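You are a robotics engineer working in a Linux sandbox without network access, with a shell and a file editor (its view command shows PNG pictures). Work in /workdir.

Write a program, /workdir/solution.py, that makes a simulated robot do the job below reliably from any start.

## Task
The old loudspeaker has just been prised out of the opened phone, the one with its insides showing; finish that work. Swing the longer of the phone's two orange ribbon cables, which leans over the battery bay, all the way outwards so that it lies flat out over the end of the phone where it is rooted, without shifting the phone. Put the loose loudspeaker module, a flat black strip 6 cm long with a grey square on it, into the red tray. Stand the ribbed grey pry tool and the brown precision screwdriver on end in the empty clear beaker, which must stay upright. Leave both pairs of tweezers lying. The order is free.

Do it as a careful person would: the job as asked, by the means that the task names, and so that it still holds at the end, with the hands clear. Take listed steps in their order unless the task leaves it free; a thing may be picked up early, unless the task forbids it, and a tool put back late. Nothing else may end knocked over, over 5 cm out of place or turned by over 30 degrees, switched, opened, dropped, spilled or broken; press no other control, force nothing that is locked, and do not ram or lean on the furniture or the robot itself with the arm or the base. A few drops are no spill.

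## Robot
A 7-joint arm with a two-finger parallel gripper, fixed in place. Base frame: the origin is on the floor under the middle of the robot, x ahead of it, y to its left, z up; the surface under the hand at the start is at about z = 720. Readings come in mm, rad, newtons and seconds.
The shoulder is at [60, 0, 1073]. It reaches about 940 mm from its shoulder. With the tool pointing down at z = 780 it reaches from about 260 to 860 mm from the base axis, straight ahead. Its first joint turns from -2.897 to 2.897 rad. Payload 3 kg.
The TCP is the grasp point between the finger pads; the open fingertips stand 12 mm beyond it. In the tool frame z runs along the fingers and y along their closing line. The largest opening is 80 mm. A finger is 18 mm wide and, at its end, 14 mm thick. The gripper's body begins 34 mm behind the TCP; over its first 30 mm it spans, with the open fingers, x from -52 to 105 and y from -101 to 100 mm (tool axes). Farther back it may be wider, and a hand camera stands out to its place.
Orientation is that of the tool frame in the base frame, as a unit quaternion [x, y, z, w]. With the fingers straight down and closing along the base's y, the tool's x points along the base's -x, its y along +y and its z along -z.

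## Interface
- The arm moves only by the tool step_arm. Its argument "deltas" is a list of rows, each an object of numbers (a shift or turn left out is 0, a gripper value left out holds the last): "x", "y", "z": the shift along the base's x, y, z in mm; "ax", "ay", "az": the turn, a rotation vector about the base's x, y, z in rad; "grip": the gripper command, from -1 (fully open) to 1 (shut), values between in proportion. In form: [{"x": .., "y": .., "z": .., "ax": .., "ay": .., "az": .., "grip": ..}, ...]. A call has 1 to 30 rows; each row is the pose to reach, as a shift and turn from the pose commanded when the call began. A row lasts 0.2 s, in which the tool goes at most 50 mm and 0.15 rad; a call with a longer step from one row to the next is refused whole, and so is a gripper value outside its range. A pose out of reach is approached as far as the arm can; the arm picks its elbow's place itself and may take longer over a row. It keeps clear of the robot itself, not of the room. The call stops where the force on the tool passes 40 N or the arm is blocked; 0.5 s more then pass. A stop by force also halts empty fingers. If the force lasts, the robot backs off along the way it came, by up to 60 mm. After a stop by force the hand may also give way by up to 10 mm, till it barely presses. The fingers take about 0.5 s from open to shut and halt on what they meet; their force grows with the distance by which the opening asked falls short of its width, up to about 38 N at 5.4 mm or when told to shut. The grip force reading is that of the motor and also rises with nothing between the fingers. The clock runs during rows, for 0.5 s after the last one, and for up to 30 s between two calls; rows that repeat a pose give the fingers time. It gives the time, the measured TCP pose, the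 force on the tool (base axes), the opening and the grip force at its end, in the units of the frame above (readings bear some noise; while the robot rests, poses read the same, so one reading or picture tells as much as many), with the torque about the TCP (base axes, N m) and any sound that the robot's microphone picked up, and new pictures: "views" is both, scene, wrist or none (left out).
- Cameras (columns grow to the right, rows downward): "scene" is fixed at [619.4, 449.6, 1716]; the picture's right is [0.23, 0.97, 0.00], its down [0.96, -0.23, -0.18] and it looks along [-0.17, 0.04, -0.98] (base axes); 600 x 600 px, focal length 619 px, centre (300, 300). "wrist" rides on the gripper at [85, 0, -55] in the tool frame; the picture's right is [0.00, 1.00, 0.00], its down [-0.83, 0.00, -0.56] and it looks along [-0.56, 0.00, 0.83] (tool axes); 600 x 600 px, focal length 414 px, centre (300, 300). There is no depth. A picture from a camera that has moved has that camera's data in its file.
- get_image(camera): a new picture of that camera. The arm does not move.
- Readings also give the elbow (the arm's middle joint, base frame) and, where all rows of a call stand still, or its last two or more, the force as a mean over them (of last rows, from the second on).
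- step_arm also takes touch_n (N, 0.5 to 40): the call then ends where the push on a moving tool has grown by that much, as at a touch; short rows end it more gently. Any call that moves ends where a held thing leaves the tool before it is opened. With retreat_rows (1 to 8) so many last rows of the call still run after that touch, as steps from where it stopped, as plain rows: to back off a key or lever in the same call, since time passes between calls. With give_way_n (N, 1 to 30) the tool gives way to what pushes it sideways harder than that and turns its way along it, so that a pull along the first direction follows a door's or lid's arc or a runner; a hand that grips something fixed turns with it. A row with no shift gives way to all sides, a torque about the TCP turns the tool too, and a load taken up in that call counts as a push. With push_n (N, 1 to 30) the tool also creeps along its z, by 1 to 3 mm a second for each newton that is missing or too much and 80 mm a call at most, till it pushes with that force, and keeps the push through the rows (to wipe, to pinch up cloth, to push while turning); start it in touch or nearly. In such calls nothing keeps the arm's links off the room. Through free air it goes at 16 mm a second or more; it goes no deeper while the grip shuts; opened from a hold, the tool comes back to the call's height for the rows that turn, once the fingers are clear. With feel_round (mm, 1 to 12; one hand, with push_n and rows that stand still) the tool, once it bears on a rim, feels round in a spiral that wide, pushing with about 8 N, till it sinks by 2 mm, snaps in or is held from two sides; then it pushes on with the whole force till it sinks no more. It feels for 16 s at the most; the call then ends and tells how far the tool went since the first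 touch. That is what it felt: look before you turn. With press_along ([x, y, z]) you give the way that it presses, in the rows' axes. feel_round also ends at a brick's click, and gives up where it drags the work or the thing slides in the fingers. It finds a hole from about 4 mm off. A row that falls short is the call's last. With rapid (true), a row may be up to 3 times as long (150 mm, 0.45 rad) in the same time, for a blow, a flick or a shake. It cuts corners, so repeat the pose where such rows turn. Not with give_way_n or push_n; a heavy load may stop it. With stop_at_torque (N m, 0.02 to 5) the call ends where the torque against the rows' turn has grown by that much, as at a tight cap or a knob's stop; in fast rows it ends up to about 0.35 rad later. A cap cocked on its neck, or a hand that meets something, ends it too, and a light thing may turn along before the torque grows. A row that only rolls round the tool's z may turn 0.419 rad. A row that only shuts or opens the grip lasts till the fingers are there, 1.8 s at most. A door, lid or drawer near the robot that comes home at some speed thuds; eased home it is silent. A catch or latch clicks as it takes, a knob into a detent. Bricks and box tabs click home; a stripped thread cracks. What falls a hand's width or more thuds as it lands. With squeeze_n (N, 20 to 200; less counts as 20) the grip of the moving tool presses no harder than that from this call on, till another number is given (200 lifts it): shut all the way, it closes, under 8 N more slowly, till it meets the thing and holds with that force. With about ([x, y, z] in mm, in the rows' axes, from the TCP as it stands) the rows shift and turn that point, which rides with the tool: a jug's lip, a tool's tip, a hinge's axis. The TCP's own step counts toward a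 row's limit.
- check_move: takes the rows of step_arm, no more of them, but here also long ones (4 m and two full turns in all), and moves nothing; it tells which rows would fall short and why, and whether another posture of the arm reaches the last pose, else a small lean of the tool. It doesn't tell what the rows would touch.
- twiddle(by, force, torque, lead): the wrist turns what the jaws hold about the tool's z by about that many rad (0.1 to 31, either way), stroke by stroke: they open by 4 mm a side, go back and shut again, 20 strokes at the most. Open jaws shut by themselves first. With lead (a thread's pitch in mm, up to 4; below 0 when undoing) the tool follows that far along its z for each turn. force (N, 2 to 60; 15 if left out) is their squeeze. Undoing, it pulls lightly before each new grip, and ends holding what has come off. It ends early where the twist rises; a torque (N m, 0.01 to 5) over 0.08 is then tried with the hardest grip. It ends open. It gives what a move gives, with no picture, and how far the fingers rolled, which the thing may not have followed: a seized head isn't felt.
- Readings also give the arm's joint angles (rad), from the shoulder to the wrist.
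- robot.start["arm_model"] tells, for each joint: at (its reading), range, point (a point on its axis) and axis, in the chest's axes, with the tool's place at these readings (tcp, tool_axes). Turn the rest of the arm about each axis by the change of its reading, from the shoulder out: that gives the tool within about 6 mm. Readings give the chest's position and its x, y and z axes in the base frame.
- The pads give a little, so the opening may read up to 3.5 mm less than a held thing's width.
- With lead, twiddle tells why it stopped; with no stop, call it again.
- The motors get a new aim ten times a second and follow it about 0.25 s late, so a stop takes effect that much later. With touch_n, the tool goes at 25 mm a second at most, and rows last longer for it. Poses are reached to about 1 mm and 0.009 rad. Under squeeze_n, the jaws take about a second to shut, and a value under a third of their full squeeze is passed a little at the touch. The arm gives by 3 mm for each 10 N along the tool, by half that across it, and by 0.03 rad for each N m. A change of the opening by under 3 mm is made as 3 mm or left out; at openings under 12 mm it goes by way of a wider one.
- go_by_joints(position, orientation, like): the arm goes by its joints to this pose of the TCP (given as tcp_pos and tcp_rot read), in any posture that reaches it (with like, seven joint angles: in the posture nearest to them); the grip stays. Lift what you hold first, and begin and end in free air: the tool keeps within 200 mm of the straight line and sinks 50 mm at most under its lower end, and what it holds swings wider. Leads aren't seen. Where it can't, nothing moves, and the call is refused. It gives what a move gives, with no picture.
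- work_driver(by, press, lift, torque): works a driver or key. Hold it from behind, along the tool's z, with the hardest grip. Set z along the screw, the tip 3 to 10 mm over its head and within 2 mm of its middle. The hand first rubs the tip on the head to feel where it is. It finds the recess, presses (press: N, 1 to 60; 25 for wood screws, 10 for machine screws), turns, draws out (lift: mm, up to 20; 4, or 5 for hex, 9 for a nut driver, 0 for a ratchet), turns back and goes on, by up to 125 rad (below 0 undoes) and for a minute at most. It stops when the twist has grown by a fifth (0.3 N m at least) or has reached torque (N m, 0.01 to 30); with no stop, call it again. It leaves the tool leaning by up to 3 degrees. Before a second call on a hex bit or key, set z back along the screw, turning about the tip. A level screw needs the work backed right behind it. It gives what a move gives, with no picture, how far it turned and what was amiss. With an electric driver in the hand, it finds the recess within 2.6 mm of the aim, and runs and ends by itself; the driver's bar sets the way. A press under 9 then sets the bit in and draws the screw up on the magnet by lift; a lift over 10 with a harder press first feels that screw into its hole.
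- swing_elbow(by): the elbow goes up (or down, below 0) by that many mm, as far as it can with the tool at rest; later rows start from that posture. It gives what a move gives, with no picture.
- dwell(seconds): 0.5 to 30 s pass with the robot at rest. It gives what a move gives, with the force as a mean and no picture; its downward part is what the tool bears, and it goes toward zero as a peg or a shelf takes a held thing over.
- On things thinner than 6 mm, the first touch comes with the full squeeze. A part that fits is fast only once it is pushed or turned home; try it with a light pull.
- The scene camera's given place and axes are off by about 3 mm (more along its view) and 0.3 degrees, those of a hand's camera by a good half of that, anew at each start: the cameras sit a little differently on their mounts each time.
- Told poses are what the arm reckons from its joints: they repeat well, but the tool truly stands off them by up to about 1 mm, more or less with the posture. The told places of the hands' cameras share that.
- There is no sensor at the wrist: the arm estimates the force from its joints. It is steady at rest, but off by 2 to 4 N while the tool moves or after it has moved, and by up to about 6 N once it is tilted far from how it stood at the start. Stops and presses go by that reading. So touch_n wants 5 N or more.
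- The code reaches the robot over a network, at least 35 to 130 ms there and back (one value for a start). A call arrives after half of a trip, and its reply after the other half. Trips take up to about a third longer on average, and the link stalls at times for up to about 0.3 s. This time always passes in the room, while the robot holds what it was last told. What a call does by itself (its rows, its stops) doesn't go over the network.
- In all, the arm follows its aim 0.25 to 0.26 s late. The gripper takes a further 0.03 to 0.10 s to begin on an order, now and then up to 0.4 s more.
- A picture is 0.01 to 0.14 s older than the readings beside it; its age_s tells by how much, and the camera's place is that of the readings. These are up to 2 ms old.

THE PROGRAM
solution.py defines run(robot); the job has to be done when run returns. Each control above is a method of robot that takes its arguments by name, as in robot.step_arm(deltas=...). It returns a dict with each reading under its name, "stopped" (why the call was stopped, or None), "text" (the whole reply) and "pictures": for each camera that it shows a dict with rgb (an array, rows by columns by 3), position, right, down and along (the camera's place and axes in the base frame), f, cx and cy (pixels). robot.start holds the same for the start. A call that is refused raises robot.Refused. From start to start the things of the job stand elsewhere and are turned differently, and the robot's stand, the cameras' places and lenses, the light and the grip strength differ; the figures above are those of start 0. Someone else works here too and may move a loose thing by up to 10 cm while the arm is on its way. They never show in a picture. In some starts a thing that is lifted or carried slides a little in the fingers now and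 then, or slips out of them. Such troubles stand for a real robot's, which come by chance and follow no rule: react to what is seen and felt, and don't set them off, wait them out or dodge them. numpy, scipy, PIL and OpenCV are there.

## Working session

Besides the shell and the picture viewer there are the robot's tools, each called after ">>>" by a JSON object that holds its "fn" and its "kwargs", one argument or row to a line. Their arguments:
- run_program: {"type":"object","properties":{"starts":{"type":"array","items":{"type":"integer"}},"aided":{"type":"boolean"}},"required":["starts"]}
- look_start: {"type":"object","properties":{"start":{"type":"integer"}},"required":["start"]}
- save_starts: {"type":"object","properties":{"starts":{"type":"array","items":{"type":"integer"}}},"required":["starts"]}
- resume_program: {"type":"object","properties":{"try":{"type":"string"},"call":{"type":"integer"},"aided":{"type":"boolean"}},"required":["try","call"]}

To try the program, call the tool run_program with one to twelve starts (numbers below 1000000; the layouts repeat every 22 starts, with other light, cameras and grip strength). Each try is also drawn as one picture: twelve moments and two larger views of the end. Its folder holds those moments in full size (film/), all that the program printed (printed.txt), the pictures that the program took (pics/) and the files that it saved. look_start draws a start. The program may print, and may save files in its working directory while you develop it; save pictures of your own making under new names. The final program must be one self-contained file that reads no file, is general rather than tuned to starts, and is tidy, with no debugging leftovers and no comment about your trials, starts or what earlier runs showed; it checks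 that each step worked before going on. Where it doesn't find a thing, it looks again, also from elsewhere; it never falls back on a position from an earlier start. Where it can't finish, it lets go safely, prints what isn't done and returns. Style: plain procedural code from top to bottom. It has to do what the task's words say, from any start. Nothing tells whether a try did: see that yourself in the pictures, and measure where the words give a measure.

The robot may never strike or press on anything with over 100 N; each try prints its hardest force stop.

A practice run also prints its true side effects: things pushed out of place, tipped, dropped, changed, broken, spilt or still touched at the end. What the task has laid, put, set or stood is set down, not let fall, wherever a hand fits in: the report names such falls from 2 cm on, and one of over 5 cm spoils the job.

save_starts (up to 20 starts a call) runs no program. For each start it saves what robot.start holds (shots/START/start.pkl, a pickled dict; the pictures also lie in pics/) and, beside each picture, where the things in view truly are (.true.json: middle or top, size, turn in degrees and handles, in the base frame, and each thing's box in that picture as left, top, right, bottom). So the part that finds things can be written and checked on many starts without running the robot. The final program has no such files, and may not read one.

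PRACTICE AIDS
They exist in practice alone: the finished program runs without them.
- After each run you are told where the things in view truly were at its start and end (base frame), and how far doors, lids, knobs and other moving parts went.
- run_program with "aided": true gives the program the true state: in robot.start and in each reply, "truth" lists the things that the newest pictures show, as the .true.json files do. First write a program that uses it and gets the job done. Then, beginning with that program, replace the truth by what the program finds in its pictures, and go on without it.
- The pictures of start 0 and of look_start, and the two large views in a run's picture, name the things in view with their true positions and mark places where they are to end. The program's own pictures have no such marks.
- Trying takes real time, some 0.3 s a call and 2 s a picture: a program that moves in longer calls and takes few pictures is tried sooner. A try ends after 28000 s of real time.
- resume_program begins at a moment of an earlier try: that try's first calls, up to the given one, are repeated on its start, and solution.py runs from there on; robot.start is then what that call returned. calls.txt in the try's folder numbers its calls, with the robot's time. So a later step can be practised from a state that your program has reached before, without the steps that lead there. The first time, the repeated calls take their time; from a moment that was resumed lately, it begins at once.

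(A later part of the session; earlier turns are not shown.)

>>> {"fn": "run_program", "kwargs": {
  "starts": [40,41,42,43,44,45,46,47,48,49,50,51],
  "aided": true
}}

```text
start 40: the program ran to its end; ended at 565 s after 218 calls; force stops 0; side effects: speaker was dropped, not set down; old loudspeaker module was let fall 6 cm into its place; picture: runs/017_start40/film.png
truly, at the start (base frame, mm): wide orange flat cable middle [521.0, 450.0, 734.0], turned to 158.0 degrees (shut 0.0, open 180.0); old loudspeaker module middle [637.0, 500.0, 722.0], turned -90.0 degrees; red job tray middle [771.0, 325.0, 745.0], turned 93.0 degrees; ribbed pry tool middle [501.0, 685.0, 724.0], turned 171.0 degrees; clear water beaker middle [695.0, 588.0, 778.0], turned -165.0 degrees; precision screwdriver middle [539.0, 644.0, 726.0], turned -37.0 degrees
truly, at the end (base frame, mm): wide orange flat cable middle [526.0, 416.0, 727.0], turned to 0.4 degrees (shut 0.0, open 180.0); old loudspeaker module middle [767.0, 348.0, 726.0], turned -87.0 degrees; red job tray middle [770.0, 325.0, 745.0], turned 93.0 degrees; ribbed pry tool middle [717.0, 590.0, 800.0], turned -137.0 degrees; clear water beaker middle [695.0, 588.0, 778.0], turned -165.0 degrees; precision screwdriver middle [701.0, 595.0, 775.0], turned 45.0 degrees; swivel cap middle [714.0, 609.0, 830.0], turned to 25.9 degrees (shut 0.0, open 360.0); blue flux box middle [661.0, 694.0, 750.0], turned -46.0 degrees; white pry card middle [619.0, 613.0, 720.0], turned -90.0 degrees; small steel bracket middle [592.0, 520.0, 720.0], turned -90.0 degrees; solder paste box middle [629.0, 713.0, 738.0], turned -115.0 degrees; sim eject pin middle [567.0, 656.0, 720.0], turned -90.0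 degrees; wipes box middle [702.0, 755.0, 761.0], turned -47.0 degrees; navy tin lid middle [599.0, 733.0, 736.0], turned -90.0 degrees; clear parts tub middle [660.0, 748.0, 750.0], turned -46.0 degrees; front camera module middle [580.0, 456.0, 722.0], turned -57.0 degrees
truly, parts that move: wide orange flat cable turns from 0 (shut) to 180 (open) degrees: 158 at the start, 0.4 to 158 on the way, 0.4 at the end; old phone battery pull tab turns from -9 (shut) to 180 (open) degrees: -9 at the start, -9 to -9 on the way, -9 at the end; short brown flat cable turns from 0 (shut) to 100 (open) degrees: -0 at the start, -0 to -0 on the way, -0 at the end; ports drawer slides from 0 (shut) to 105 (open) mm: 0 at the start, 0 to 0 on the way, 0 at the end; wide cable middle turns from -25 (shut) to 1 (open) degrees: -7.1 at the start, -25 to -4.4 on the way, -4.4 at the end; wide cable plug turns from -25 (shut) to 1 (open) degrees: -11 at the start, -25 to 1 on the way, 1 at the end; brackets drawer slides from 0 (shut) to 105 (open) mm: 0 at the start, 0 to 0 on the way, 0 at the end; cameras drawer slides from 0 (shut) to 105 (open) mm: 0 at the start, 0 to 0 on the way, 0 at the end
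stow_speaker: the fingers did not close on the loudspeaker
check_speaker: the loudspeaker has not been set down
stow_speaker: it slipped out of the fingers
check_speaker: the loudspeaker has not been set down
stand_tool: it slipped out of the fingers
check_tool: the pry tool does not stand in the beaker
All done.

start 41: the program ran to its end; ended at 515 s after 202 calls; force stops 0; side effects: none; picture: runs/017_start41/film.png
truly, at the start (base frame, mm): wide orange flat cable middle [471.0, 350.0, 734.0], turned to 158.0 degrees (shut 0.0, open 180.0); old loudspeaker module middle [587.0, 400.0, 722.0], turned -90.0 degrees; red job tray middle [810.0, 219.0, 745.0], turned -101.0 degrees; ribbed pry tool middle [451.0, 585.0, 724.0], turned 171.0 degrees; clear water beaker middle [676.0, 446.0, 778.0], turned 156.0 degrees; precision screwdriver middle [488.0, 544.0, 726.0], turned -37.0 degrees; small parts cabinet middle [645.0, -70.0, 798.0], turned 90.0 degrees; old phone battery pull tab middle [536.0, 206.0, 722.0], turned to -9.0 degrees (shut -9.0, open 180.0); old phone battery middle [508.0, 234.0, 722.0], turned -136.0 degrees
truly, at the end (base frame, mm): old loudspeaker module middle [816.0, 248.0, 726.0], turned -147.0 degrees; red job tray middle [810.0, 219.0, 745.0], turned -101.0 degrees; ribbed pry tool middle [674.0, 452.0, 793.0], turned -99.0 degrees; clear water beaker middle [676.0, 446.0, 778.0], turned 156.0 degrees; precision screwdriver middle [684.0, 438.0, 776.0], turned -56.0 degrees; swivel cap middle [694.0, 423.0, 832.0], turned to -32.3 degrees (shut 0.0, open 360.0); small steel bracket middle [542.0, 420.0, 720.0], turned -90.0 degrees; white pry card middle [569.0, 513.0, 720.0], turned -90.0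 degrees; blue flux box middle [611.0, 594.0, 750.0], turned -46.0 degrees; solder paste box middle [578.0, 614.0, 738.0], turned -115.0 degrees; sim eject pin middle [517.0, 556.0, 720.0], turned -90.0 degrees; wipes box middle [652.0, 655.0, 761.0], turned -47.0 degrees; old phone battery lead middle [530.0, 285.0, 723.0], turned to -0.1 degrees (shut -10.0, open 170.0); clear parts tub middle [610.0, 648.0, 750.0], turned -46.0 degrees; opened phone middle [446.0, 383.0, 724.0], turned -92.0 degrees; teal phone middle [835.0, 390.0, 724.0], turned -94.0 degrees
truly, parts that move: wide orange flat cable turns from 0 (shut) to 180 (open) degrees: 158 at the start, 0.8 to 158 on the way, 0.8 at the end; old phone battery pull tab turns from -9 (shut) to 180 (open) degrees: -9 at the start, -9 to -9 on the way, -9 at the end; short brown flat cable turns from 0 (shut) to 100 (open) degrees: -0 at the start, -0 to -0 on the way, -0 at the end; wide cable middle turns from -25 (shut) to 1 (open) degrees: -7.1 at the start, -25 to -5 on the way, -5 at the end; wide cable plug turns from -25 (shut) to 1 (open) degrees: -11 at the start, -25 to 1 on the way, 1 at the end; old phone battery lead turns from -10 (shut) to 170 (open) degrees: -0.1 at the start, -0.1 to -0.1 on the way, -0.1 at the end; fine tweezer leaf turns from 0 (shut) to 8 (open) degrees: 8.2 at the start, 8.2 to 8.2 on the way, 8.2 at the end; swivel cap turns from 0 (shut) to 360 (open) degrees: 0 at the start, -32.3 to 0 on the way, -32.3 at the end
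stow_speaker: it slipped out of the fingers
check_speaker: the loudspeaker has not been set down
stand_tool: it slipped out of the fingers
check_tool: the pry tool does not stand in the beaker
All done.

start 42: the program ran to its end; ended at 397 s after 158 calls; force stops 0; side effects: none; picture: runs/017_start42/film.png
truly, at the start (base frame, mm): wide orange flat cable middle [298.0, 368.0, 734.0], turned to 158.0 degrees (shut 0.0, open 180.0); old loudspeaker module middle [344.0, 486.0, 722.0], turned -45.0 degrees; red job tray middle [701.0, 542.0, 745.0], turned -141.0 degrees; ribbed pry tool middle [117.0, 520.0, 724.0], turned -144.0 degrees; clear water beaker middle [287.0, 806.0, 778.0], turned 28.0 degrees; precision screwdriver middle [173.0, 518.0, 726.0], turned 8.0 degrees; ports drawer middle [659.0, 259.0, 839.0], slid to 0.0 (shut 0.0, open 105.0); cameras drawer middle [721.0, 197.0, 839.0], slid to 0.0 (shut 0.0, open 105.0); small parts cabinet middle [718.0, 194.0, 798.0], turned 135.0 degrees; speakers drawer middle [782.0, 136.0, 839.0], slid to 0.0 (shut 0.0, open 105.0); old phone battery pull tab middle [445.0, 313.0, 722.0], turned to -9.0 degrees (shut -9.0, open 180.0); old phone battery middle [406.0, 313.0, 722.0], turned -91.0 degrees
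truly, at the end (base frame, mm): wide orange flat cable middle [325.0, 348.0, 727.0], turned to -0.0 degrees (shut 0.0, open 180.0); old loudspeaker module middle [682.0, 528.0, 726.0], turned -50.0 degrees; red job tray middle [701.0, 542.0, 745.0], turned -141.0 degrees; ribbed pry tool middle [324.0, 701.0, 800.0], turned 160.0 degrees; clear water beaker middle [313.0, 719.0, 778.0], turned 28.0 degrees; precision screwdriver middle [323.0, 716.0, 776.0], turned -25.0 degrees; swivel cap middle [339.0, 709.0, 831.0], turned to -4.6 degrees (shut 0.0, open 360.0); wipes box middle [210.0, 712.0, 761.0], turned -2.0 degrees; black port tester middle [210.0, 712.0, 736.0], turned 1.0 degrees; blue flux box middle [224.0, 640.0, 750.0], turned -1.0 degrees; stickers box middle [163.0, 718.0, 754.0], turned 0.0 degrees; clear parts tub middle [185.0, 678.0, 750.0], turned -1.0 degrees; red phone middle [449.0, 732.0, 724.0], turned -37.0 degrees; black circuit board middle [343.0, 859.0, 721.0], turned -53.0 degrees; solder paste box middle [187.0, 631.0, 738.0], turned -70.0 degrees; amber heat tape roll middle [159.0, 666.0, 740.0], turned -45.0 degrees
truly, parts that move: wide orange flat cable turns from 0 (shut) to 180 (open) degrees: 158 at the start, -0 to 158 on the way, -0 at the end; ports drawer slides from 0 (shut) to 105 (open) mm: 0 at the start, 0 to 0 on the way, 0 at the end; cameras drawer slides from 0 (shut) to 105 (open) mm: 0 at the start, 0 to 0 on the way, 0 at the end; speakers drawer slides from 0 (shut) to 105 (open) mm: 0 at the start, 0 to 0 on the way, 0 at the end; old phone battery pull tab turns from -9 (shut) to 180 (open) degrees: -9 at the start, -9 to -9 on the way, -9 at the end; wide cable plug turns from -25 (shut) to 1 (open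) degrees: -11 at the start, -25 to 1 on the way, 1 at the end; wide cable middle turns from -25 (shut) to 1 (open) degrees: -7.1 at the start, -25 to -3.7 on the way, -3.7 at the end; short brown flat cable turns from 0 (shut) to 100 (open) degrees: -0 at the start, -0 to -0 on the way, -0 at the end
All done.

start 43: the program ran to its end; ended at 419 s after 158 calls; force stops 0; side effects: none; picture: runs/017_start43/film.png
truly, at the start (base frame, mm): wide orange flat cable middle [471.0, 500.0, 734.0], turned to 158.0 degrees (shut 0.0, open 180.0); old loudspeaker module middle [587.0, 550.0, 722.0], turned -90.0 degrees; red job tray middle [758.0, 351.0, 745.0], turned 96.0 degrees; ribbed pry tool middle [451.0, 735.0, 724.0], turned 171.0 degrees; clear water beaker middle [680.0, 574.0, 778.0], turned -17.0 degrees; precision screwdriver middle [488.0, 694.0, 726.0], turned -37.0 degrees; speakers drawer middle [649.0, -7.0, 839.0], slid to 0.0 (shut 0.0, open 105.0); cameras drawer middle [649.0, 80.0, 839.0], slid to 0.0 (shut 0.0, open 105.0); ports drawer middle [649.0, 167.0, 839.0], slid to 0.0 (shut 0.0, open 105.0); small parts cabinet middle [645.0, 80.0, 798.0], turned 90.0 degrees; ultrasonic bath lid middle [678.0, -220.0, 839.0], turned to -0.0 degrees (shut 0.0, open 100.0)
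truly, at the end (base frame, mm): wide orange flat cable middle [476.0, 467.0, 728.0], turned to 2.0 degrees (shut 0.0, open 180.0); old loudspeaker module middle [759.0, 328.0, 726.0], turned 6.0 degrees; red job tray middle [758.0, 351.0, 745.0], turned 96.0 degrees; ribbed pry tool middle [699.0, 571.0, 799.0], turned 133.0 degrees; clear water beaker middle [680.0, 574.0, 778.0], turned -17.0 degrees; precision screwdriver middle [687.0, 565.0, 776.0], turned -47.0 degrees; swivel cap middle [698.0, 553.0, 832.0], turned to 17.9 degrees (shut 0.0, open 360.0); small steel bracket middle [542.0, 570.0, 720.0], turned -90.0 degrees; white pry card middle [569.0, 663.0, 720.0], turned -90.0 degrees; blue flux box middle [611.0, 744.0, 750.0], turned -46.0 degrees; old phone battery lead middle [530.0, 435.0, 723.0], turned to -0.1 degrees (shut -10.0, open 170.0); sim eject pin middle [517.0, 706.0, 720.0], turned -90.0 degrees; solder paste box middle [578.0, 764.0, 738.0], turned -115.0 degrees; opened phone middle [446.0, 534.0, 724.0], turned -91.0 degrees; teal phone middle [835.0, 540.0, 724.0], turned -94.0 degrees; wipes box middle [652.0, 805.0, 761.0], turned -47.0 degrees
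truly, parts that move: wide orange flat cable turns from 0 (shut) to 180 (open) degrees: 158 at the start, 2 to 158 on the way, 2 at the end; speakers drawer slides from 0 (shut) to 105 (open) mm: 0 at the start, 0 to 0 on the way, 0 at the end; cameras drawer slides from 0 (shut) to 105 (open) mm: 0 at the start, 0 to 0 on the way, 0 at the end; ports drawer slides from 0 (shut) to 105 (open) mm: 0 at the start, 0 to 0 on the way, 0 at the end; ultrasonic bath lid turns from 0 (shut) to 100 (open) degrees: -0 at the start, -0 to -0 on the way, -0 at the end; old phone battery pull tab turns from -9 (shut) to 180 (open) degrees: -9 at the start, -9 to -9 on the way, -9 at the end; short brown flat cable turns from 0 (shut) to 100 (open) degrees: -0 at the start, -0 to -0 on the way, -0 at the end; wide cable middle turns from -25 (shut) to 1 (open) degrees: -7.1 at the start, -25 to -7 on the way, -7 at the end
All done.

start 44: the program ran to its end; ended at 393 s after 159 calls; force stops 0; side effects: none; picture: runs/017_start44/film.png
truly, at the start (base frame, mm): wide orange flat cable middle [421.0, 450.0, 734.0], turned to 158.0 degrees (shut 0.0, open 180.0); old loudspeaker module middle [537.0, 500.0, 722.0], turned -90.0 degrees; red job tray middle [635.0, 330.0, 745.0], turned -90.0 degrees; ribbed pry tool middle [401.0, 685.0, 724.0], turned 171.0 degrees; clear water beaker middle [624.0, 571.0, 778.0], turned -81.0 degrees; precision screwdriver middle [439.0, 644.0, 726.0], turned -37.0 degrees
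truly, at the end (base frame, mm): wide orange flat cable middle [426.0, 416.0, 727.0], turned to 1.3 degrees (shut 0.0, open 180.0); red job tray middle [635.0, 330.0, 745.0], turned -90.0 degrees; ribbed pry tool middle [643.0, 564.0, 799.0], turned 123.0 degrees; clear water beaker middle [624.0, 571.0, 778.0], turned -81.0 degrees; precision screwdriver middle [619.0, 571.0, 770.0], turned -47.0 degrees; swivel cap middle [641.0, 547.0, 818.0], turned to 8.7 degrees (shut 0.0, open 360.0); white pry card middle [519.0, 613.0, 720.0], turned -90.0 degrees; blue flux box middle [561.0, 694.0, 750.0], turned -46.0 degrees; small steel bracket middle [492.0, 520.0, 720.0], turned -90.0 degrees; solder paste box middle [529.0, 713.0, 738.0], turned -115.0 degrees; sim eject pin middle [467.0, 656.0, 720.0], turned -90.0 degrees; wipes box middle [602.0, 755.0, 761.0], turned -47.0 degrees; clear parts tub middle [560.0, 748.0, 750.0], turned -46.0 degrees; navy tin lid middle [499.0, 733.0, 736.0], turned -90.0 degrees; black port tester middle [602.0, 755.0, 736.0], turned -44.0 degrees; amber heat tape roll middle [533.0, 758.0, 740.0], turned -90.0 degrees
truly, parts that move: wide orange flat cable turns from 0 (shut) to 180 (open) degrees: 158 at the start, 1.3 to 158 on the way, 1.3 at the end; old phone battery pull tab turns from -9 (shut) to 180 (open) degrees: -9 at the start, -9 to -9 on the way, -9 at the end; short brown flat cable turns from 0 (shut) to 100 (open) degrees: -0 at the start, -0 to -0 on the way, -0 at the end; old phone battery lead turns from -10 (shut) to 170 (open) degrees: -0.1 at the start, -0.1 to -0.1 on the way, -0.1 at the end; wide cable middle turns from -25 (shut) to 1 (open) degrees: -7.1 at the start, -25 to -1.2 on the way,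 -1.2 at the end; wide cable plug turns from -25 (shut) to 1 (open) degrees: -11 at the start, -25 to -8.2 on the way, -8.2 at the end; swivel cap turns from 0 (shut) to 360 (open) degrees: 0 at the start, -2.3 to 9.4 on the way, 8.7 at the end; fine tweezer leaf turns from 0 (shut) to 8 (open) degrees: 8.2 at the start, 8.2 to 8.2 on the way, 8.2 at the end
All done.

start 45: the program ran to its end; ended at 367 s after 150 calls; force stops 0; side effects: none; picture: runs/017_start45/film.png
truly, at the start (base frame, mm): wide orange flat cable middle [545.0, 20.0, 734.0], turned to 158.0 degrees (shut 0.0, open 180.0); old loudspeaker module middle [663.0, -26.0, 722.0], turned -135.0 degrees; red job tray middle [590.0, -219.0, 745.0], turned -47.0 degrees; ribbed pry tool middle [697.0, 201.0, 724.0], turned 126.0 degrees; clear water beaker middle [762.0, -10.0, 778.0], turned -85.0 degrees; precision screwdriver middle [694.0, 145.0, 726.0], turned -82.0 degrees; cameras drawer middle [374.0, -402.0, 839.0], slid to 0.0 (shut 0.0, open 105.0); ports drawer middle [436.0, -341.0, 839.0], slid to 0.0 (shut 0.0, open 105.0); speakers drawer middle [313.0, -464.0, 839.0], slid to 0.0 (shut 0.0, open 105.0); small parts cabinet middle [371.0, -400.0, 798.0], turned 45.0 degrees
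truly, at the end (base frame, mm): wide orange flat cable middle [525.0, -7.0, 727.0], turned to -0.0 degrees (shut 0.0, open 180.0); old loudspeaker module middle [590.0, -222.0, 726.0], turned -142.0 degrees; red job tray middle [590.0, -219.0, 745.0], turned -47.0 degrees; ribbed pry tool middle [766.0, -15.0, 793.0], turned 118.0 degrees; clear water beaker middle [762.0, -10.0, 778.0], turned -85.0 degrees; precision screwdriver middle [762.0, -23.0, 777.0], turned -82.0 degrees; swivel cap middle [764.0, -38.0, 833.0], turned to 5.8 degrees (shut 0.0, open 360.0); white pry card middle [730.0, 66.0, 720.0], turned -135.0 degrees; blue flux box middle [817.0, 94.0, 750.0], turned -91.0 degrees; small steel bracket middle [645.0, 20.0, 720.0], turned -135.0 degrees; solder paste box middle [807.0, 131.0, 738.0], turned -160.0 degrees; sim eject pin middle [723.0, 134.0, 720.0], turned -135.0 degrees; front camera module middle [591.0, -17.0, 722.0], turned -102.0 degrees; wipes box middle [889.0, 108.0, 761.0], turned -92.0 degrees; navy tin lid middle [800.0, 166.0, 736.0], turned -135.0 degrees; clear parts tub middle [855.0, 133.0, 750.0], turned -91.0 degrees
truly, parts that move: wide orange flat cable turns from 0 (shut) to 180 (open) degrees: 158 at the start, -0 to 158 on the way, -0 at the end; cameras drawer slides from 0 (shut) to 105 (open) mm: 0 at the start, 0 to 0 on the way, 0 at the end; ports drawer slides from 0 (shut) to 105 (open) mm: 0 at the start, 0 to 0 on the way, 0 at the end; speakers drawer slides from 0 (shut) to 105 (open) mm: 0 at the start, 0 to 0 on the way, 0 at the end; old phone battery pull tab turns from -9 (shut) to 180 (open) degrees: -9 at the start, -9 to -9 on the way, -9 at the end; old phone battery lead turns from -10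 (shut) to 170 (open) degrees: -0.1 at the start, -0.1 to -0.1 on the way, -0.1 at the end; wide cable middle turns from -25 (shut) to 1 (open) degrees: -7.1 at the start, -25 to -1.4 on the way, -1.4 at the end; short brown flat cable turns from 0 (shut) to 100 (open) degrees: -0 at the start, -0 to -0 on the way, -0 at the end
All done.

start 46: the program ran to its end; ended at 651 s after 253 calls; force stops 0; side effects: sim pin was pushed out of place; picture: runs/017_start46/film.png
truly, at the start (base frame, mm): wide orange flat cable middle [421.0, 350.0, 734.0], turned to 158.0 degrees (shut 0.0, open 180.0); old loudspeaker module middle [537.0, 400.0, 722.0], turned -90.0 degrees; red job tray middle [818.0, 195.0, 745.0], turned 175.0 degrees; ribbed pry tool middle [401.0, 585.0, 724.0], turned 171.0 degrees; clear water beaker middle [643.0, 481.0, 778.0], turned -167.0 degrees; precision screwdriver middle [438.0, 544.0, 726.0], turned -37.0 degrees
truly, at the end (base frame, mm): wide orange flat cable middle [426.0, 316.0, 727.0], turned to 1.6 degrees (shut 0.0, open 180.0); old loudspeaker module middle [816.0, 193.0, 726.0], turned -95.0 degrees; red job tray middle [819.0, 195.0, 745.0], turned 175.0 degrees; ribbed pry tool middle [649.0, 478.0, 793.0], turned 147.0 degrees; clear water beaker middle [643.0, 481.0, 778.0], turned -168.0 degrees; precision screwdriver middle [649.0, 468.0, 777.0], turned -68.0 degrees; swivel cap middle [654.0, 455.0, 834.0], turned to 8.6 degrees (shut 0.0, open 360.0); blue flux box middle [561.0, 594.0, 750.0], turned -46.0 degrees; white pry card middle [519.0, 513.0, 720.0], turned -90.0 degrees; small steel bracket middle [492.0, 420.0, 720.0], turned -90.0 degrees; solder paste box middle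 [528.0, 614.0, 738.0], turned -115.0 degrees; wipes box middle [602.0, 655.0, 761.0], turned -47.0 degrees; front camera module middle [480.0, 356.0, 722.0], turned -57.0 degrees; sim eject pin middle [460.0, 535.0, 720.0], turned -124.0 degrees; red phone middle [785.0, 500.0, 724.0], turned -82.0 degrees; clear parts tub middle [560.0, 648.0, 750.0], turned -46.0 degrees
truly, parts that move: wide orange flat cable turns from 0 (shut) to 180 (open) degrees: 158 at the start, 1.6 to 158 on the way, 1.6 at the end; short brown flat cable turns from 0 (shut) to 100 (open) degrees: -0 at the start, -0 to -0 on the way, -0 at the end; old phone battery pull tab turns from -9 (shut) to 180 (open) degrees: -9 at the start, -9 to -9 on the way, -9 at the end; wide cable middle turns from -25 (shut) to 1 (open) degrees: -7.1 at the start, -25 to -6.4 on the way, -6.4 at the end; wide cable plug turns from -25 (shut) to 1 (open) degrees: -11 at the start, -25 to 1 on the way, 1 at the end; ports drawer slides from 0 (shut) to 105 (open) mm: 0 at the start, 0 to 0 on the way, 0 at the end; cameras drawer slides from 0 (shut) to 105 (open) mm: 0 at the start, 0 to 0 on the way, 0 at the end; swivel cap turns from 0 (shut) to 360 (open) degrees: 0 at the start, -2.8 to 37.5 on the way, 8.6 at the end
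stow_speaker: the fingers did not close on the loudspeaker
check_speaker: the loudspeaker has not been set down
stand_tool: it slipped out of the fingers
check_tool: the screwdriver does not stand in the beaker
stand_tool: it slipped out of the fingers
check_tool: the screwdriver does not stand in the beaker
stand_tool: it slipped out of the fingers
check_tool: the screwdriver does not stand in the beaker
All done.

start 47: the program ran to its end; ended at 528 s after 203 calls; force stops 0; side effects: none; picture: runs/017_start47/film.png
truly, at the start (base frame, mm): wide orange flat cable middle [421.0, 500.0, 734.0], turned to 158.0 degrees (shut 0.0, open 180.0); old loudspeaker module middle [537.0, 550.0, 722.0], turned -90.0 degrees; red job tray middle [657.0, 339.0, 745.0], turned -94.0 degrees; ribbed pry tool middle [401.0, 735.0, 724.0], turned 171.0 degrees; clear water beaker middle [624.0, 589.0, 778.0], turned 18.0 degrees; precision screwdriver middle [438.0, 694.0, 726.0], turned -37.0 degrees
truly, at the end (base frame, mm): wide orange flat cable middle [426.0, 466.0, 727.0], turned to 0.2 degrees (shut 0.0, open 180.0); red job tray middle [657.0, 339.0, 745.0], turned -94.0 degrees; ribbed pry tool middle [642.0, 589.0, 799.0], turned 152.0 degrees; clear water beaker middle [624.0, 589.0, 778.0], turned 18.0 degrees; precision screwdriver middle [630.0, 580.0, 776.0], turned -40.0 degrees; swivel cap middle [644.0, 569.0, 831.0], turned to 18.5 degrees (shut 0.0, open 360.0); small steel bracket middle [492.0, 570.0, 720.0], turned -90.0 degrees; white pry card middle [519.0, 663.0, 720.0], turned -90.0 degrees; front camera module middle [480.0, 506.0, 722.0], turned -57.0 degrees; blue flux box middle [561.0, 744.0, 750.0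], turned -46.0 degrees; old phone battery lead middle [480.0, 435.0, 723.0], turned to -0.1 degrees (shut -10.0, open 170.0); sim eject pin middle [467.0, 705.0, 720.0], turned -90.0 degrees; solder paste box middle [528.0, 764.0, 738.0], turned -115.0 degrees; opened phone middle [396.0, 534.0, 724.0], turned -92.0 degrees; teal phone middle [785.0, 540.0, 724.0], turned -94.0 degrees; wipes box middle [602.0, 805.0, 761.0], turned -47.0 degrees
truly, parts that move: wide orange flat cable turns from 0 (shut) to 180 (open) degrees: 158 at the start, 0.2 to 158 on the way, 0.2 at the end; old phone battery pull tab turns from -9 (shut) to 180 (open) degrees: -9 at the start, -9 to -9 on the way, -9 at the end; old phone battery lead turns from -10 (shut) to 170 (open) degrees: -0.1 at the start, -0.1 to -0.1 on the way, -0.1 at the end; short brown flat cable turns from 0 (shut) to 100 (open) degrees: -0 at the start, -0 to -0 on the way, -0 at the end; wide cable middle turns from -25 (shut) to 1 (open) degrees: -7.1 at the start, -25 to -4 on the way, -4 at the end; wide cable plug turns from -25 (shut) to 1 (open) degrees: -11 at the start, -25 to 1 on the way, 1 at the end; swivel cap turns from 0 (shut) to 360 (open) degrees: 0 at the start, 0 to 18.5 on the way, 18.5 at the end; fine tweezer leaf turns from 0 (shut) to 8 (open) degrees: 8.2 at the start, 8.2 to 8.2 on the way, 8.2 at the end
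stand_tool: the fingers met something above the table
check_tool: the pry tool does not stand in the beaker
stand_tool: it slipped out of the fingers
check_tool: the pry tool does not stand in the beaker
All done.

start 48: the program ran to its end; ended at 374 s after 156 calls; force stops 0; side effects: none; picture: runs/017_start48/film.png
truly, at the start (base frame, mm): wide orange flat cable middle [421.0, 400.0, 734.0], turned to 158.0 degrees (shut 0.0, open 180.0); old loudspeaker module middle [537.0, 450.0, 722.0], turned -90.0 degrees; red job tray middle [661.0, 235.0, 745.0], turned 95.0 degrees; ribbed pry tool middle [401.0, 635.0, 724.0], turned 171.0 degrees; clear water beaker middle [627.0, 497.0, 778.0], turned -66.0 degrees; precision screwdriver middle [438.0, 594.0, 726.0], turned -37.0 degrees; ports drawer middle [599.0, 67.0, 839.0], slid to 0.0 (shut 0.0, open 105.0); cameras drawer middle [599.0, -20.0, 839.0], slid to 0.0 (shut 0.0, open 105.0); speakers drawer middle [599.0, -107.0, 839.0], slid to 0.0 (shut 0.0, open 105.0); small parts cabinet middle [595.0, -20.0, 798.0], turned 90.0 degrees; old phone battery pull tab middle [486.0, 256.0, 722.0], turned to -9.0 degrees (shut -9.0, open 180.0)
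truly, at the end (base frame, mm): old loudspeaker module middle [662.0, 236.0, 726.0], turned -145.0 degrees; red job tray middle [661.0, 235.0, 745.0], turned 94.0 degrees; ribbed pry tool middle [623.0, 475.0, 800.0], turned 124.0 degrees; clear water beaker middle [627.0, 497.0, 778.0], turned -66.0 degrees; precision screwdriver middle [626.0, 501.0, 769.0], turned -66.0 degrees; swivel cap middle [639.0, 471.0, 818.0], turned to 3.3 degrees (shut 0.0, open 360.0); small steel bracket middle [492.0, 470.0, 720.0], turned -90.0 degrees; white pry card middle [519.0, 563.0, 720.0], turned -90.0 degrees; blue flux box middle [561.0, 644.0, 750.0], turned -46.0 degrees; solder paste box middle [528.0, 664.0, 738.0], turned -115.0 degrees; sim eject pin middle [467.0, 606.0, 720.0], turned -90.0 degrees; wipes box middle [602.0, 705.0, 761.0], turned -47.0 degrees; old phone battery lead middle [480.0, 335.0, 723.0], turned to -0.1 degrees (shut -10.0, open 170.0); clear parts tub middle [560.0, 698.0, 750.0], turned -46.0 degrees; opened phone middle [396.0, 433.0, 724.0], turned -92.0 degrees; teal phone middle [785.0, 440.0, 724.0], turned -94.0 degrees
truly, parts that move: wide orange flat cable turns from 0 (shut) to 180 (open) degrees: 158 at the start, 1.2 to 158 on the way, 1.2 at the end; ports drawer slides from 0 (shut) to 105 (open) mm: 0 at the start, 0 to 0 on the way, 0 at the end; cameras drawer slides from 0 (shut) to 105 (open) mm: 0 at the start, 0 to 0 on the way, 0 at the end; speakers drawer slides from 0 (shut) to 105 (open) mm: 0 at the start, 0 to 0 on the way, 0 at the end; old phone battery pull tab turns from -9 (shut) to 180 (open) degrees: -9 at the start, -9 to -9 on the way, -9 at the end; short brown flat cable turns from 0 (shut) to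 100 (open) degrees: -0 at the start, -0 to -0 on the way, -0 at the end; wide cable middle turns from -25 (shut) to 1 (open) degrees: -7.1 at the start, -25 to -3.5 on the way, -3.5 at the end; wide cable plug turns from -25 (shut) to 1 (open) degrees: -11 at the start, -25 to -3.4 on the way, -3.4 at the end
All done.

start 49: the program ran to its end; ended at 453 s after 180 calls; force stops 0; side effects: none; picture: runs/017_start49/film.png
truly, at the start (base frame, mm): wide orange flat cable middle [371.0, 450.0, 734.0], turned to 158.0 degrees (shut 0.0, open 180.0); old loudspeaker module middle [487.0, 500.0, 722.0], turned -90.0 degrees; red job tray middle [585.0, 330.0, 745.0], turned -90.0 degrees; ribbed pry tool middle [351.0, 685.0, 724.0], turned 171.0 degrees; clear water beaker middle [516.0, 551.0, 778.0], turned -178.0 degrees; precision screwdriver middle [389.0, 644.0, 726.0], turned -37.0 degrees; ports drawer middle [549.0, 117.0, 839.0], slid to 0.0 (shut 0.0, open 105.0); cameras drawer middle [549.0, 30.0, 839.0], slid to 0.0 (shut 0.0, open 105.0); brackets drawer middle [549.0, 117.0, 788.0], slid to 0.0 (shut 0.0, open 105.0); small parts cabinet middle [545.0, 30.0, 798.0], turned 90.0 degrees; trays drawer middle [549.0, 30.0, 788.0], slid to 0.0 (shut 0.0, open 105.0); screws drawer middle [549.0, 30.0, 737.0], slid to 0.0 (shut 0.0, open 105.0)
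truly, at the end (base frame, mm): wide orange flat cable middle [376.0, 416.0, 727.0], turned to 0.6 degrees (shut 0.0, open 180.0); old loudspeaker module middle [585.0, 328.0, 726.0], turned -30.0 degrees; red job tray middle [585.0, 330.0, 745.0], turned -90.0 degrees; ribbed pry tool middle [510.0, 555.0, 794.0], turned -4.0 degrees; clear water beaker middle [516.0, 551.0, 778.0], turned -178.0 degrees; precision screwdriver middle [523.0, 542.0, 776.0], turned -50.0 degrees; swivel cap middle [534.0, 528.0, 832.0], turned to -1.0 degrees (shut 0.0, open 360.0); small steel bracket middle [442.0, 520.0, 720.0], turned -90.0 degrees; front camera module middle [430.0, 456.0, 722.0], turned -57.0 degrees; white pry card middle [469.0, 613.0, 720.0], turned -90.0 degrees; blue flux box middle [511.0, 694.0, 750.0], turned -46.0 degrees; opened phone middle [346.0, 483.0, 724.0], turned -92.0 degrees; sim eject pin middle [417.0, 656.0, 720.0], turned -90.0 degrees; wide cable middle middle [385.0, 386.0, 727.0], turned to -0.8 degrees (shut -25.0, open 1.0); solder paste box middle [479.0, 713.0, 738.0], turned -115.0 degrees; fine tweezer leaf middle [335.0, 618.0, 724.0], turned to 8.2 degrees (shut 0.0, open 8.0)
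truly, parts that move: wide orange flat cable turns from 0 (shut) to 180 (open) degrees: 158 at the start, 0.6 to 158 on the way, 0.6 at the end; ports drawer slides from 0 (shut) to 105 (open) mm: 0 at the start, 0 to 0 on the way, 0 at the end; cameras drawer slides from 0 (shut) to 105 (open) mm: 0 at the start, 0 to 0 on the way, 0 at the end; brackets drawer slides from 0 (shut) to 105 (open) mm: 0 at the start, 0 to 0 on the way, 0 at the end; trays drawer slides from 0 (shut) to 105 (open) mm: 0 at the start, 0 to 0 on the way, 0 at the end; screws drawer slides from 0 (shut) to 105 (open) mm: 0 at the start, 0 to 0 on the way, 0 at the end; old phone battery pull tab turns from -9 (shut) to 180 (open) degrees: -9 at the start, -9 to -9 on the way, -9 at the end; short brown flat cable turns from 0 (shut) to 100 (open) degrees: -0 at the start, -0 to -0 on the way, -0 at the end
All done.

start 50: the program ran to its end; ended at 381 s after 157 calls; force stops 0; side effects: none; picture: runs/017_start50/film.png
truly, at the start (base frame, mm): wide orange flat cable middle [471.0, 450.0, 734.0], turned to 158.0 degrees (shut 0.0, open 180.0); old loudspeaker module middle [587.0, 500.0, 722.0], turned -90.0 degrees; red job tray middle [685.0, 330.0, 745.0], turned -90.0 degrees; ribbed pry tool middle [451.0, 685.0, 724.0], turned 171.0 degrees; clear water beaker middle [665.0, 582.0, 778.0], turned -103.0 degrees; precision screwdriver middle [489.0, 644.0, 726.0], turned -37.0 degrees; cameras drawer middle [649.0, 30.0, 839.0], slid to 0.0 (shut 0.0, open 105.0); ports drawer middle [649.0, 117.0, 839.0], slid to 0.0 (shut 0.0, open 105.0); small parts cabinet middle [645.0, 30.0, 798.0], turned 90.0 degrees; trays drawer middle [649.0,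 30.0, 788.0], slid to 0.0 (shut 0.0, open 105.0); brackets drawer middle [649.0, 117.0, 788.0], slid to 0.0 (shut 0.0, open 105.0); screws drawer middle [649.0, 30.0, 737.0], slid to 0.0 (shut 0.0, open 105.0)
truly, at the end (base frame, mm): wide orange flat cable middle [476.0, 416.0, 727.0], turned to 0.2 degrees (shut 0.0, open 180.0); old loudspeaker module middle [683.0, 331.0, 726.0], turned -90.0 degrees; red job tray middle [685.0, 330.0, 745.0], turned -90.0 degrees; ribbed pry tool middle [676.0, 588.0, 794.0], turned 151.0 degrees; clear water beaker middle [665.0, 582.0, 778.0], turned -103.0 degrees; precision screwdriver middle [661.0, 582.0, 769.0], turned -24.0 degrees; swivel cap middle [691.0, 569.0, 818.0], turned to 27.6 degrees (shut 0.0, open 360.0); white pry card middle [569.0, 613.0, 720.0], turned -90.0 degrees; blue flux box middle [611.0, 694.0, 750.0], turned -46.0 degrees; small steel bracket middle [542.0, 520.0, 720.0], turned -90.0 degrees; solder paste box middle [579.0, 713.0, 738.0], turned -115.0 degrees; sim eject pin middle [517.0, 656.0, 720.0], turned -90.0 degrees; wipes box middle [652.0, 755.0, 761.0], turned -47.0 degrees; clear parts tub middle [610.0, 748.0, 750.0], turned -46.0 degrees; navy tin lid middle [549.0, 733.0, 736.0], turned -90.0 degrees; black port tester middle [652.0, 755.0, 736.0], turned -44.0 degrees
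truly, parts that move: wide orange flat cable turns from 0 (shut) to 180 (open) degrees: 158 at the start, 0.2 to 158 on the way, 0.2 at the end; cameras drawer slides from 0 (shut) to 105 (open) mm: 0 at the start, 0 to 0 on the way, 0 at the end; ports drawer slides from 0 (shut) to 105 (open) mm: 0 at the start, 0 to 0 on the way, 0 at the end; trays drawer slides from 0 (shut) to 105 (open) mm: 0 at the start, 0 to 0 on the way, 0 at the end; brackets drawer slides from 0 (shut) to 105 (open) mm: 0 at the start, 0 to 0 on the way, 0 at the end; screws drawer slides from 0 (shut) to 105 (open) mm: 0 at the start, 0 to 0 on the way, 0 at the end; short brown flat cable turns from 0 (shut) to 100 (open) degrees: -0 at the start, -0 to -0 on the way, -0 at the end; old phone battery pull tab turns from -9 (shut) to 180 (open) degrees: -9 at the start, -9 to -9 on the way, -9 at the end
All done.

start 51: the program ran to its end; ended at 442 s after 175 calls; force stops 0; side effects: none; picture: runs/017_start51/film.png
truly, at the start (base frame, mm): wide orange flat cable middle [371.0, 400.0, 734.0], turned to 158.0 degrees (shut 0.0, open 180.0); old loudspeaker module middle [487.0, 450.0, 722.0], turned -90.0 degrees; red job tray middle [782.0, 188.0, 745.0], turned 93.0 degrees; ribbed pry tool middle [351.0, 635.0, 724.0], turned 171.0 degrees; clear water beaker middle [585.0, 491.0, 778.0], turned 61.0 degrees; precision screwdriver middle [389.0, 594.0, 726.0], turned -37.0 degrees; wide cable plug middle [374.0, 453.0, 764.0], turned to -11.0 degrees (shut -25.0, open 1.0); wide cable middle middle [373.0, 428.0, 747.0], turned to -7.1 degrees (shut -25.0, open 1.0); short brown flat cable middle [321.0, 406.0, 723.0], turned to -0.0 degrees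 (shut 0.0, open 100.0); opened phone middle [346.0, 433.0, 724.0], turned -92.0 degrees; old phone battery lead middle [430.0, 335.0, 723.0], turned to -0.1 degrees (shut -10.0, open 170.0); front camera module middle [430.0, 406.0, 722.0], turned -57.0 degrees; old phone battery middle [408.0, 284.0, 722.0], turned -136.0 degrees; small steel bracket middle [442.0, 470.0, 720.0], turned -90.0 degrees; old phone battery pull tab middle [437.0, 256.0, 722.0], turned to -9.0 degrees (shut -9.0, open 180.0); fine tweezer leaf middle [335.0, 568.0, 724.0], turned to 8.2 degrees (shut 0.0, open 8.0)
truly, at the end (base frame, mm): wide orange flat cable middle [376.0, 366.0, 727.0], turned to 0.0 degrees (shut 0.0, open 180.0); old loudspeaker module middle [782.0, 189.0, 726.0], turned -176.0 degrees; red job tray middle [785.0, 188.0, 745.0], turned 93.0 degrees; ribbed pry tool middle [602.0, 478.0, 800.0], turned 106.0 degrees; clear water beaker middle [585.0, 491.0, 778.0], turned 61.0 degrees; precision screwdriver middle [583.0, 494.0, 769.0], turned -69.0 degrees; swivel cap middle [595.0, 464.0, 818.0], turned to 10.3 degrees (shut 0.0, open 360.0); small steel bracket middle [442.0, 470.0, 720.0], turned -90.0 degrees; white pry card middle [469.0, 563.0, 720.0], turned -90.0 degrees; front camera module middle [430.0, 406.0, 722.0], turned -57.0 degrees; blue flux box middle [511.0, 644.0, 750.0], turned -46.0 degrees; teal phone middle [735.0, 440.0, 724.0], turned -94.0 degrees; solder paste box middle [479.0, 663.0, 738.0], turned -115.0 degrees; sim eject pin middle [417.0, 606.0, 720.0], turned -90.0 degrees; red phone middle [735.0, 550.0, 724.0], turned -82.0 degrees; wipes box middle [552.0, 705.0, 761.0], turned -47.0 degrees
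truly, parts that move: wide orange flat cable turns from 0 (shut) to 180 (open) degrees: 158 at the start, 0 to 158 on the way, 0 at the end; wide cable plug turns from -25 (shut) to 1 (open) degrees: -11 at the start, -25 to 1 on the way, 1 at the end; wide cable middle turns from -25 (shut) to 1 (open) degrees: -7.1 at the start, -25 to -3.7 on the way, -3.7 at the end; short brown flat cable turns from 0 (shut) to 100 (open) degrees: -0 at the start, -0 to -0 on the way, -0 at the end; old phone battery lead turns from -10 (shut) to 170 (open) degrees: -0.1 at the start, -0.1 to -0.1 on the way, -0.1 at the end; old phone battery pull tab turns from -9 (shut) to 180 (open) degrees: -9 at the start, -9 to -9 on the way, -9 at the end; fine tweezer leaf turns from 0 (shut) to 8 (open) degrees: 8.2 at the start, 8.2 to 8.2 on the way, 8.2 at the end; ports drawer slides from 0 (shut) to 105 (open) mm: 0 at the start, 0 to 0 on the way, 0 at the end
stow_speaker: it slipped out of the fingers
check_speaker: the loudspeaker has not been set down
All done.
```

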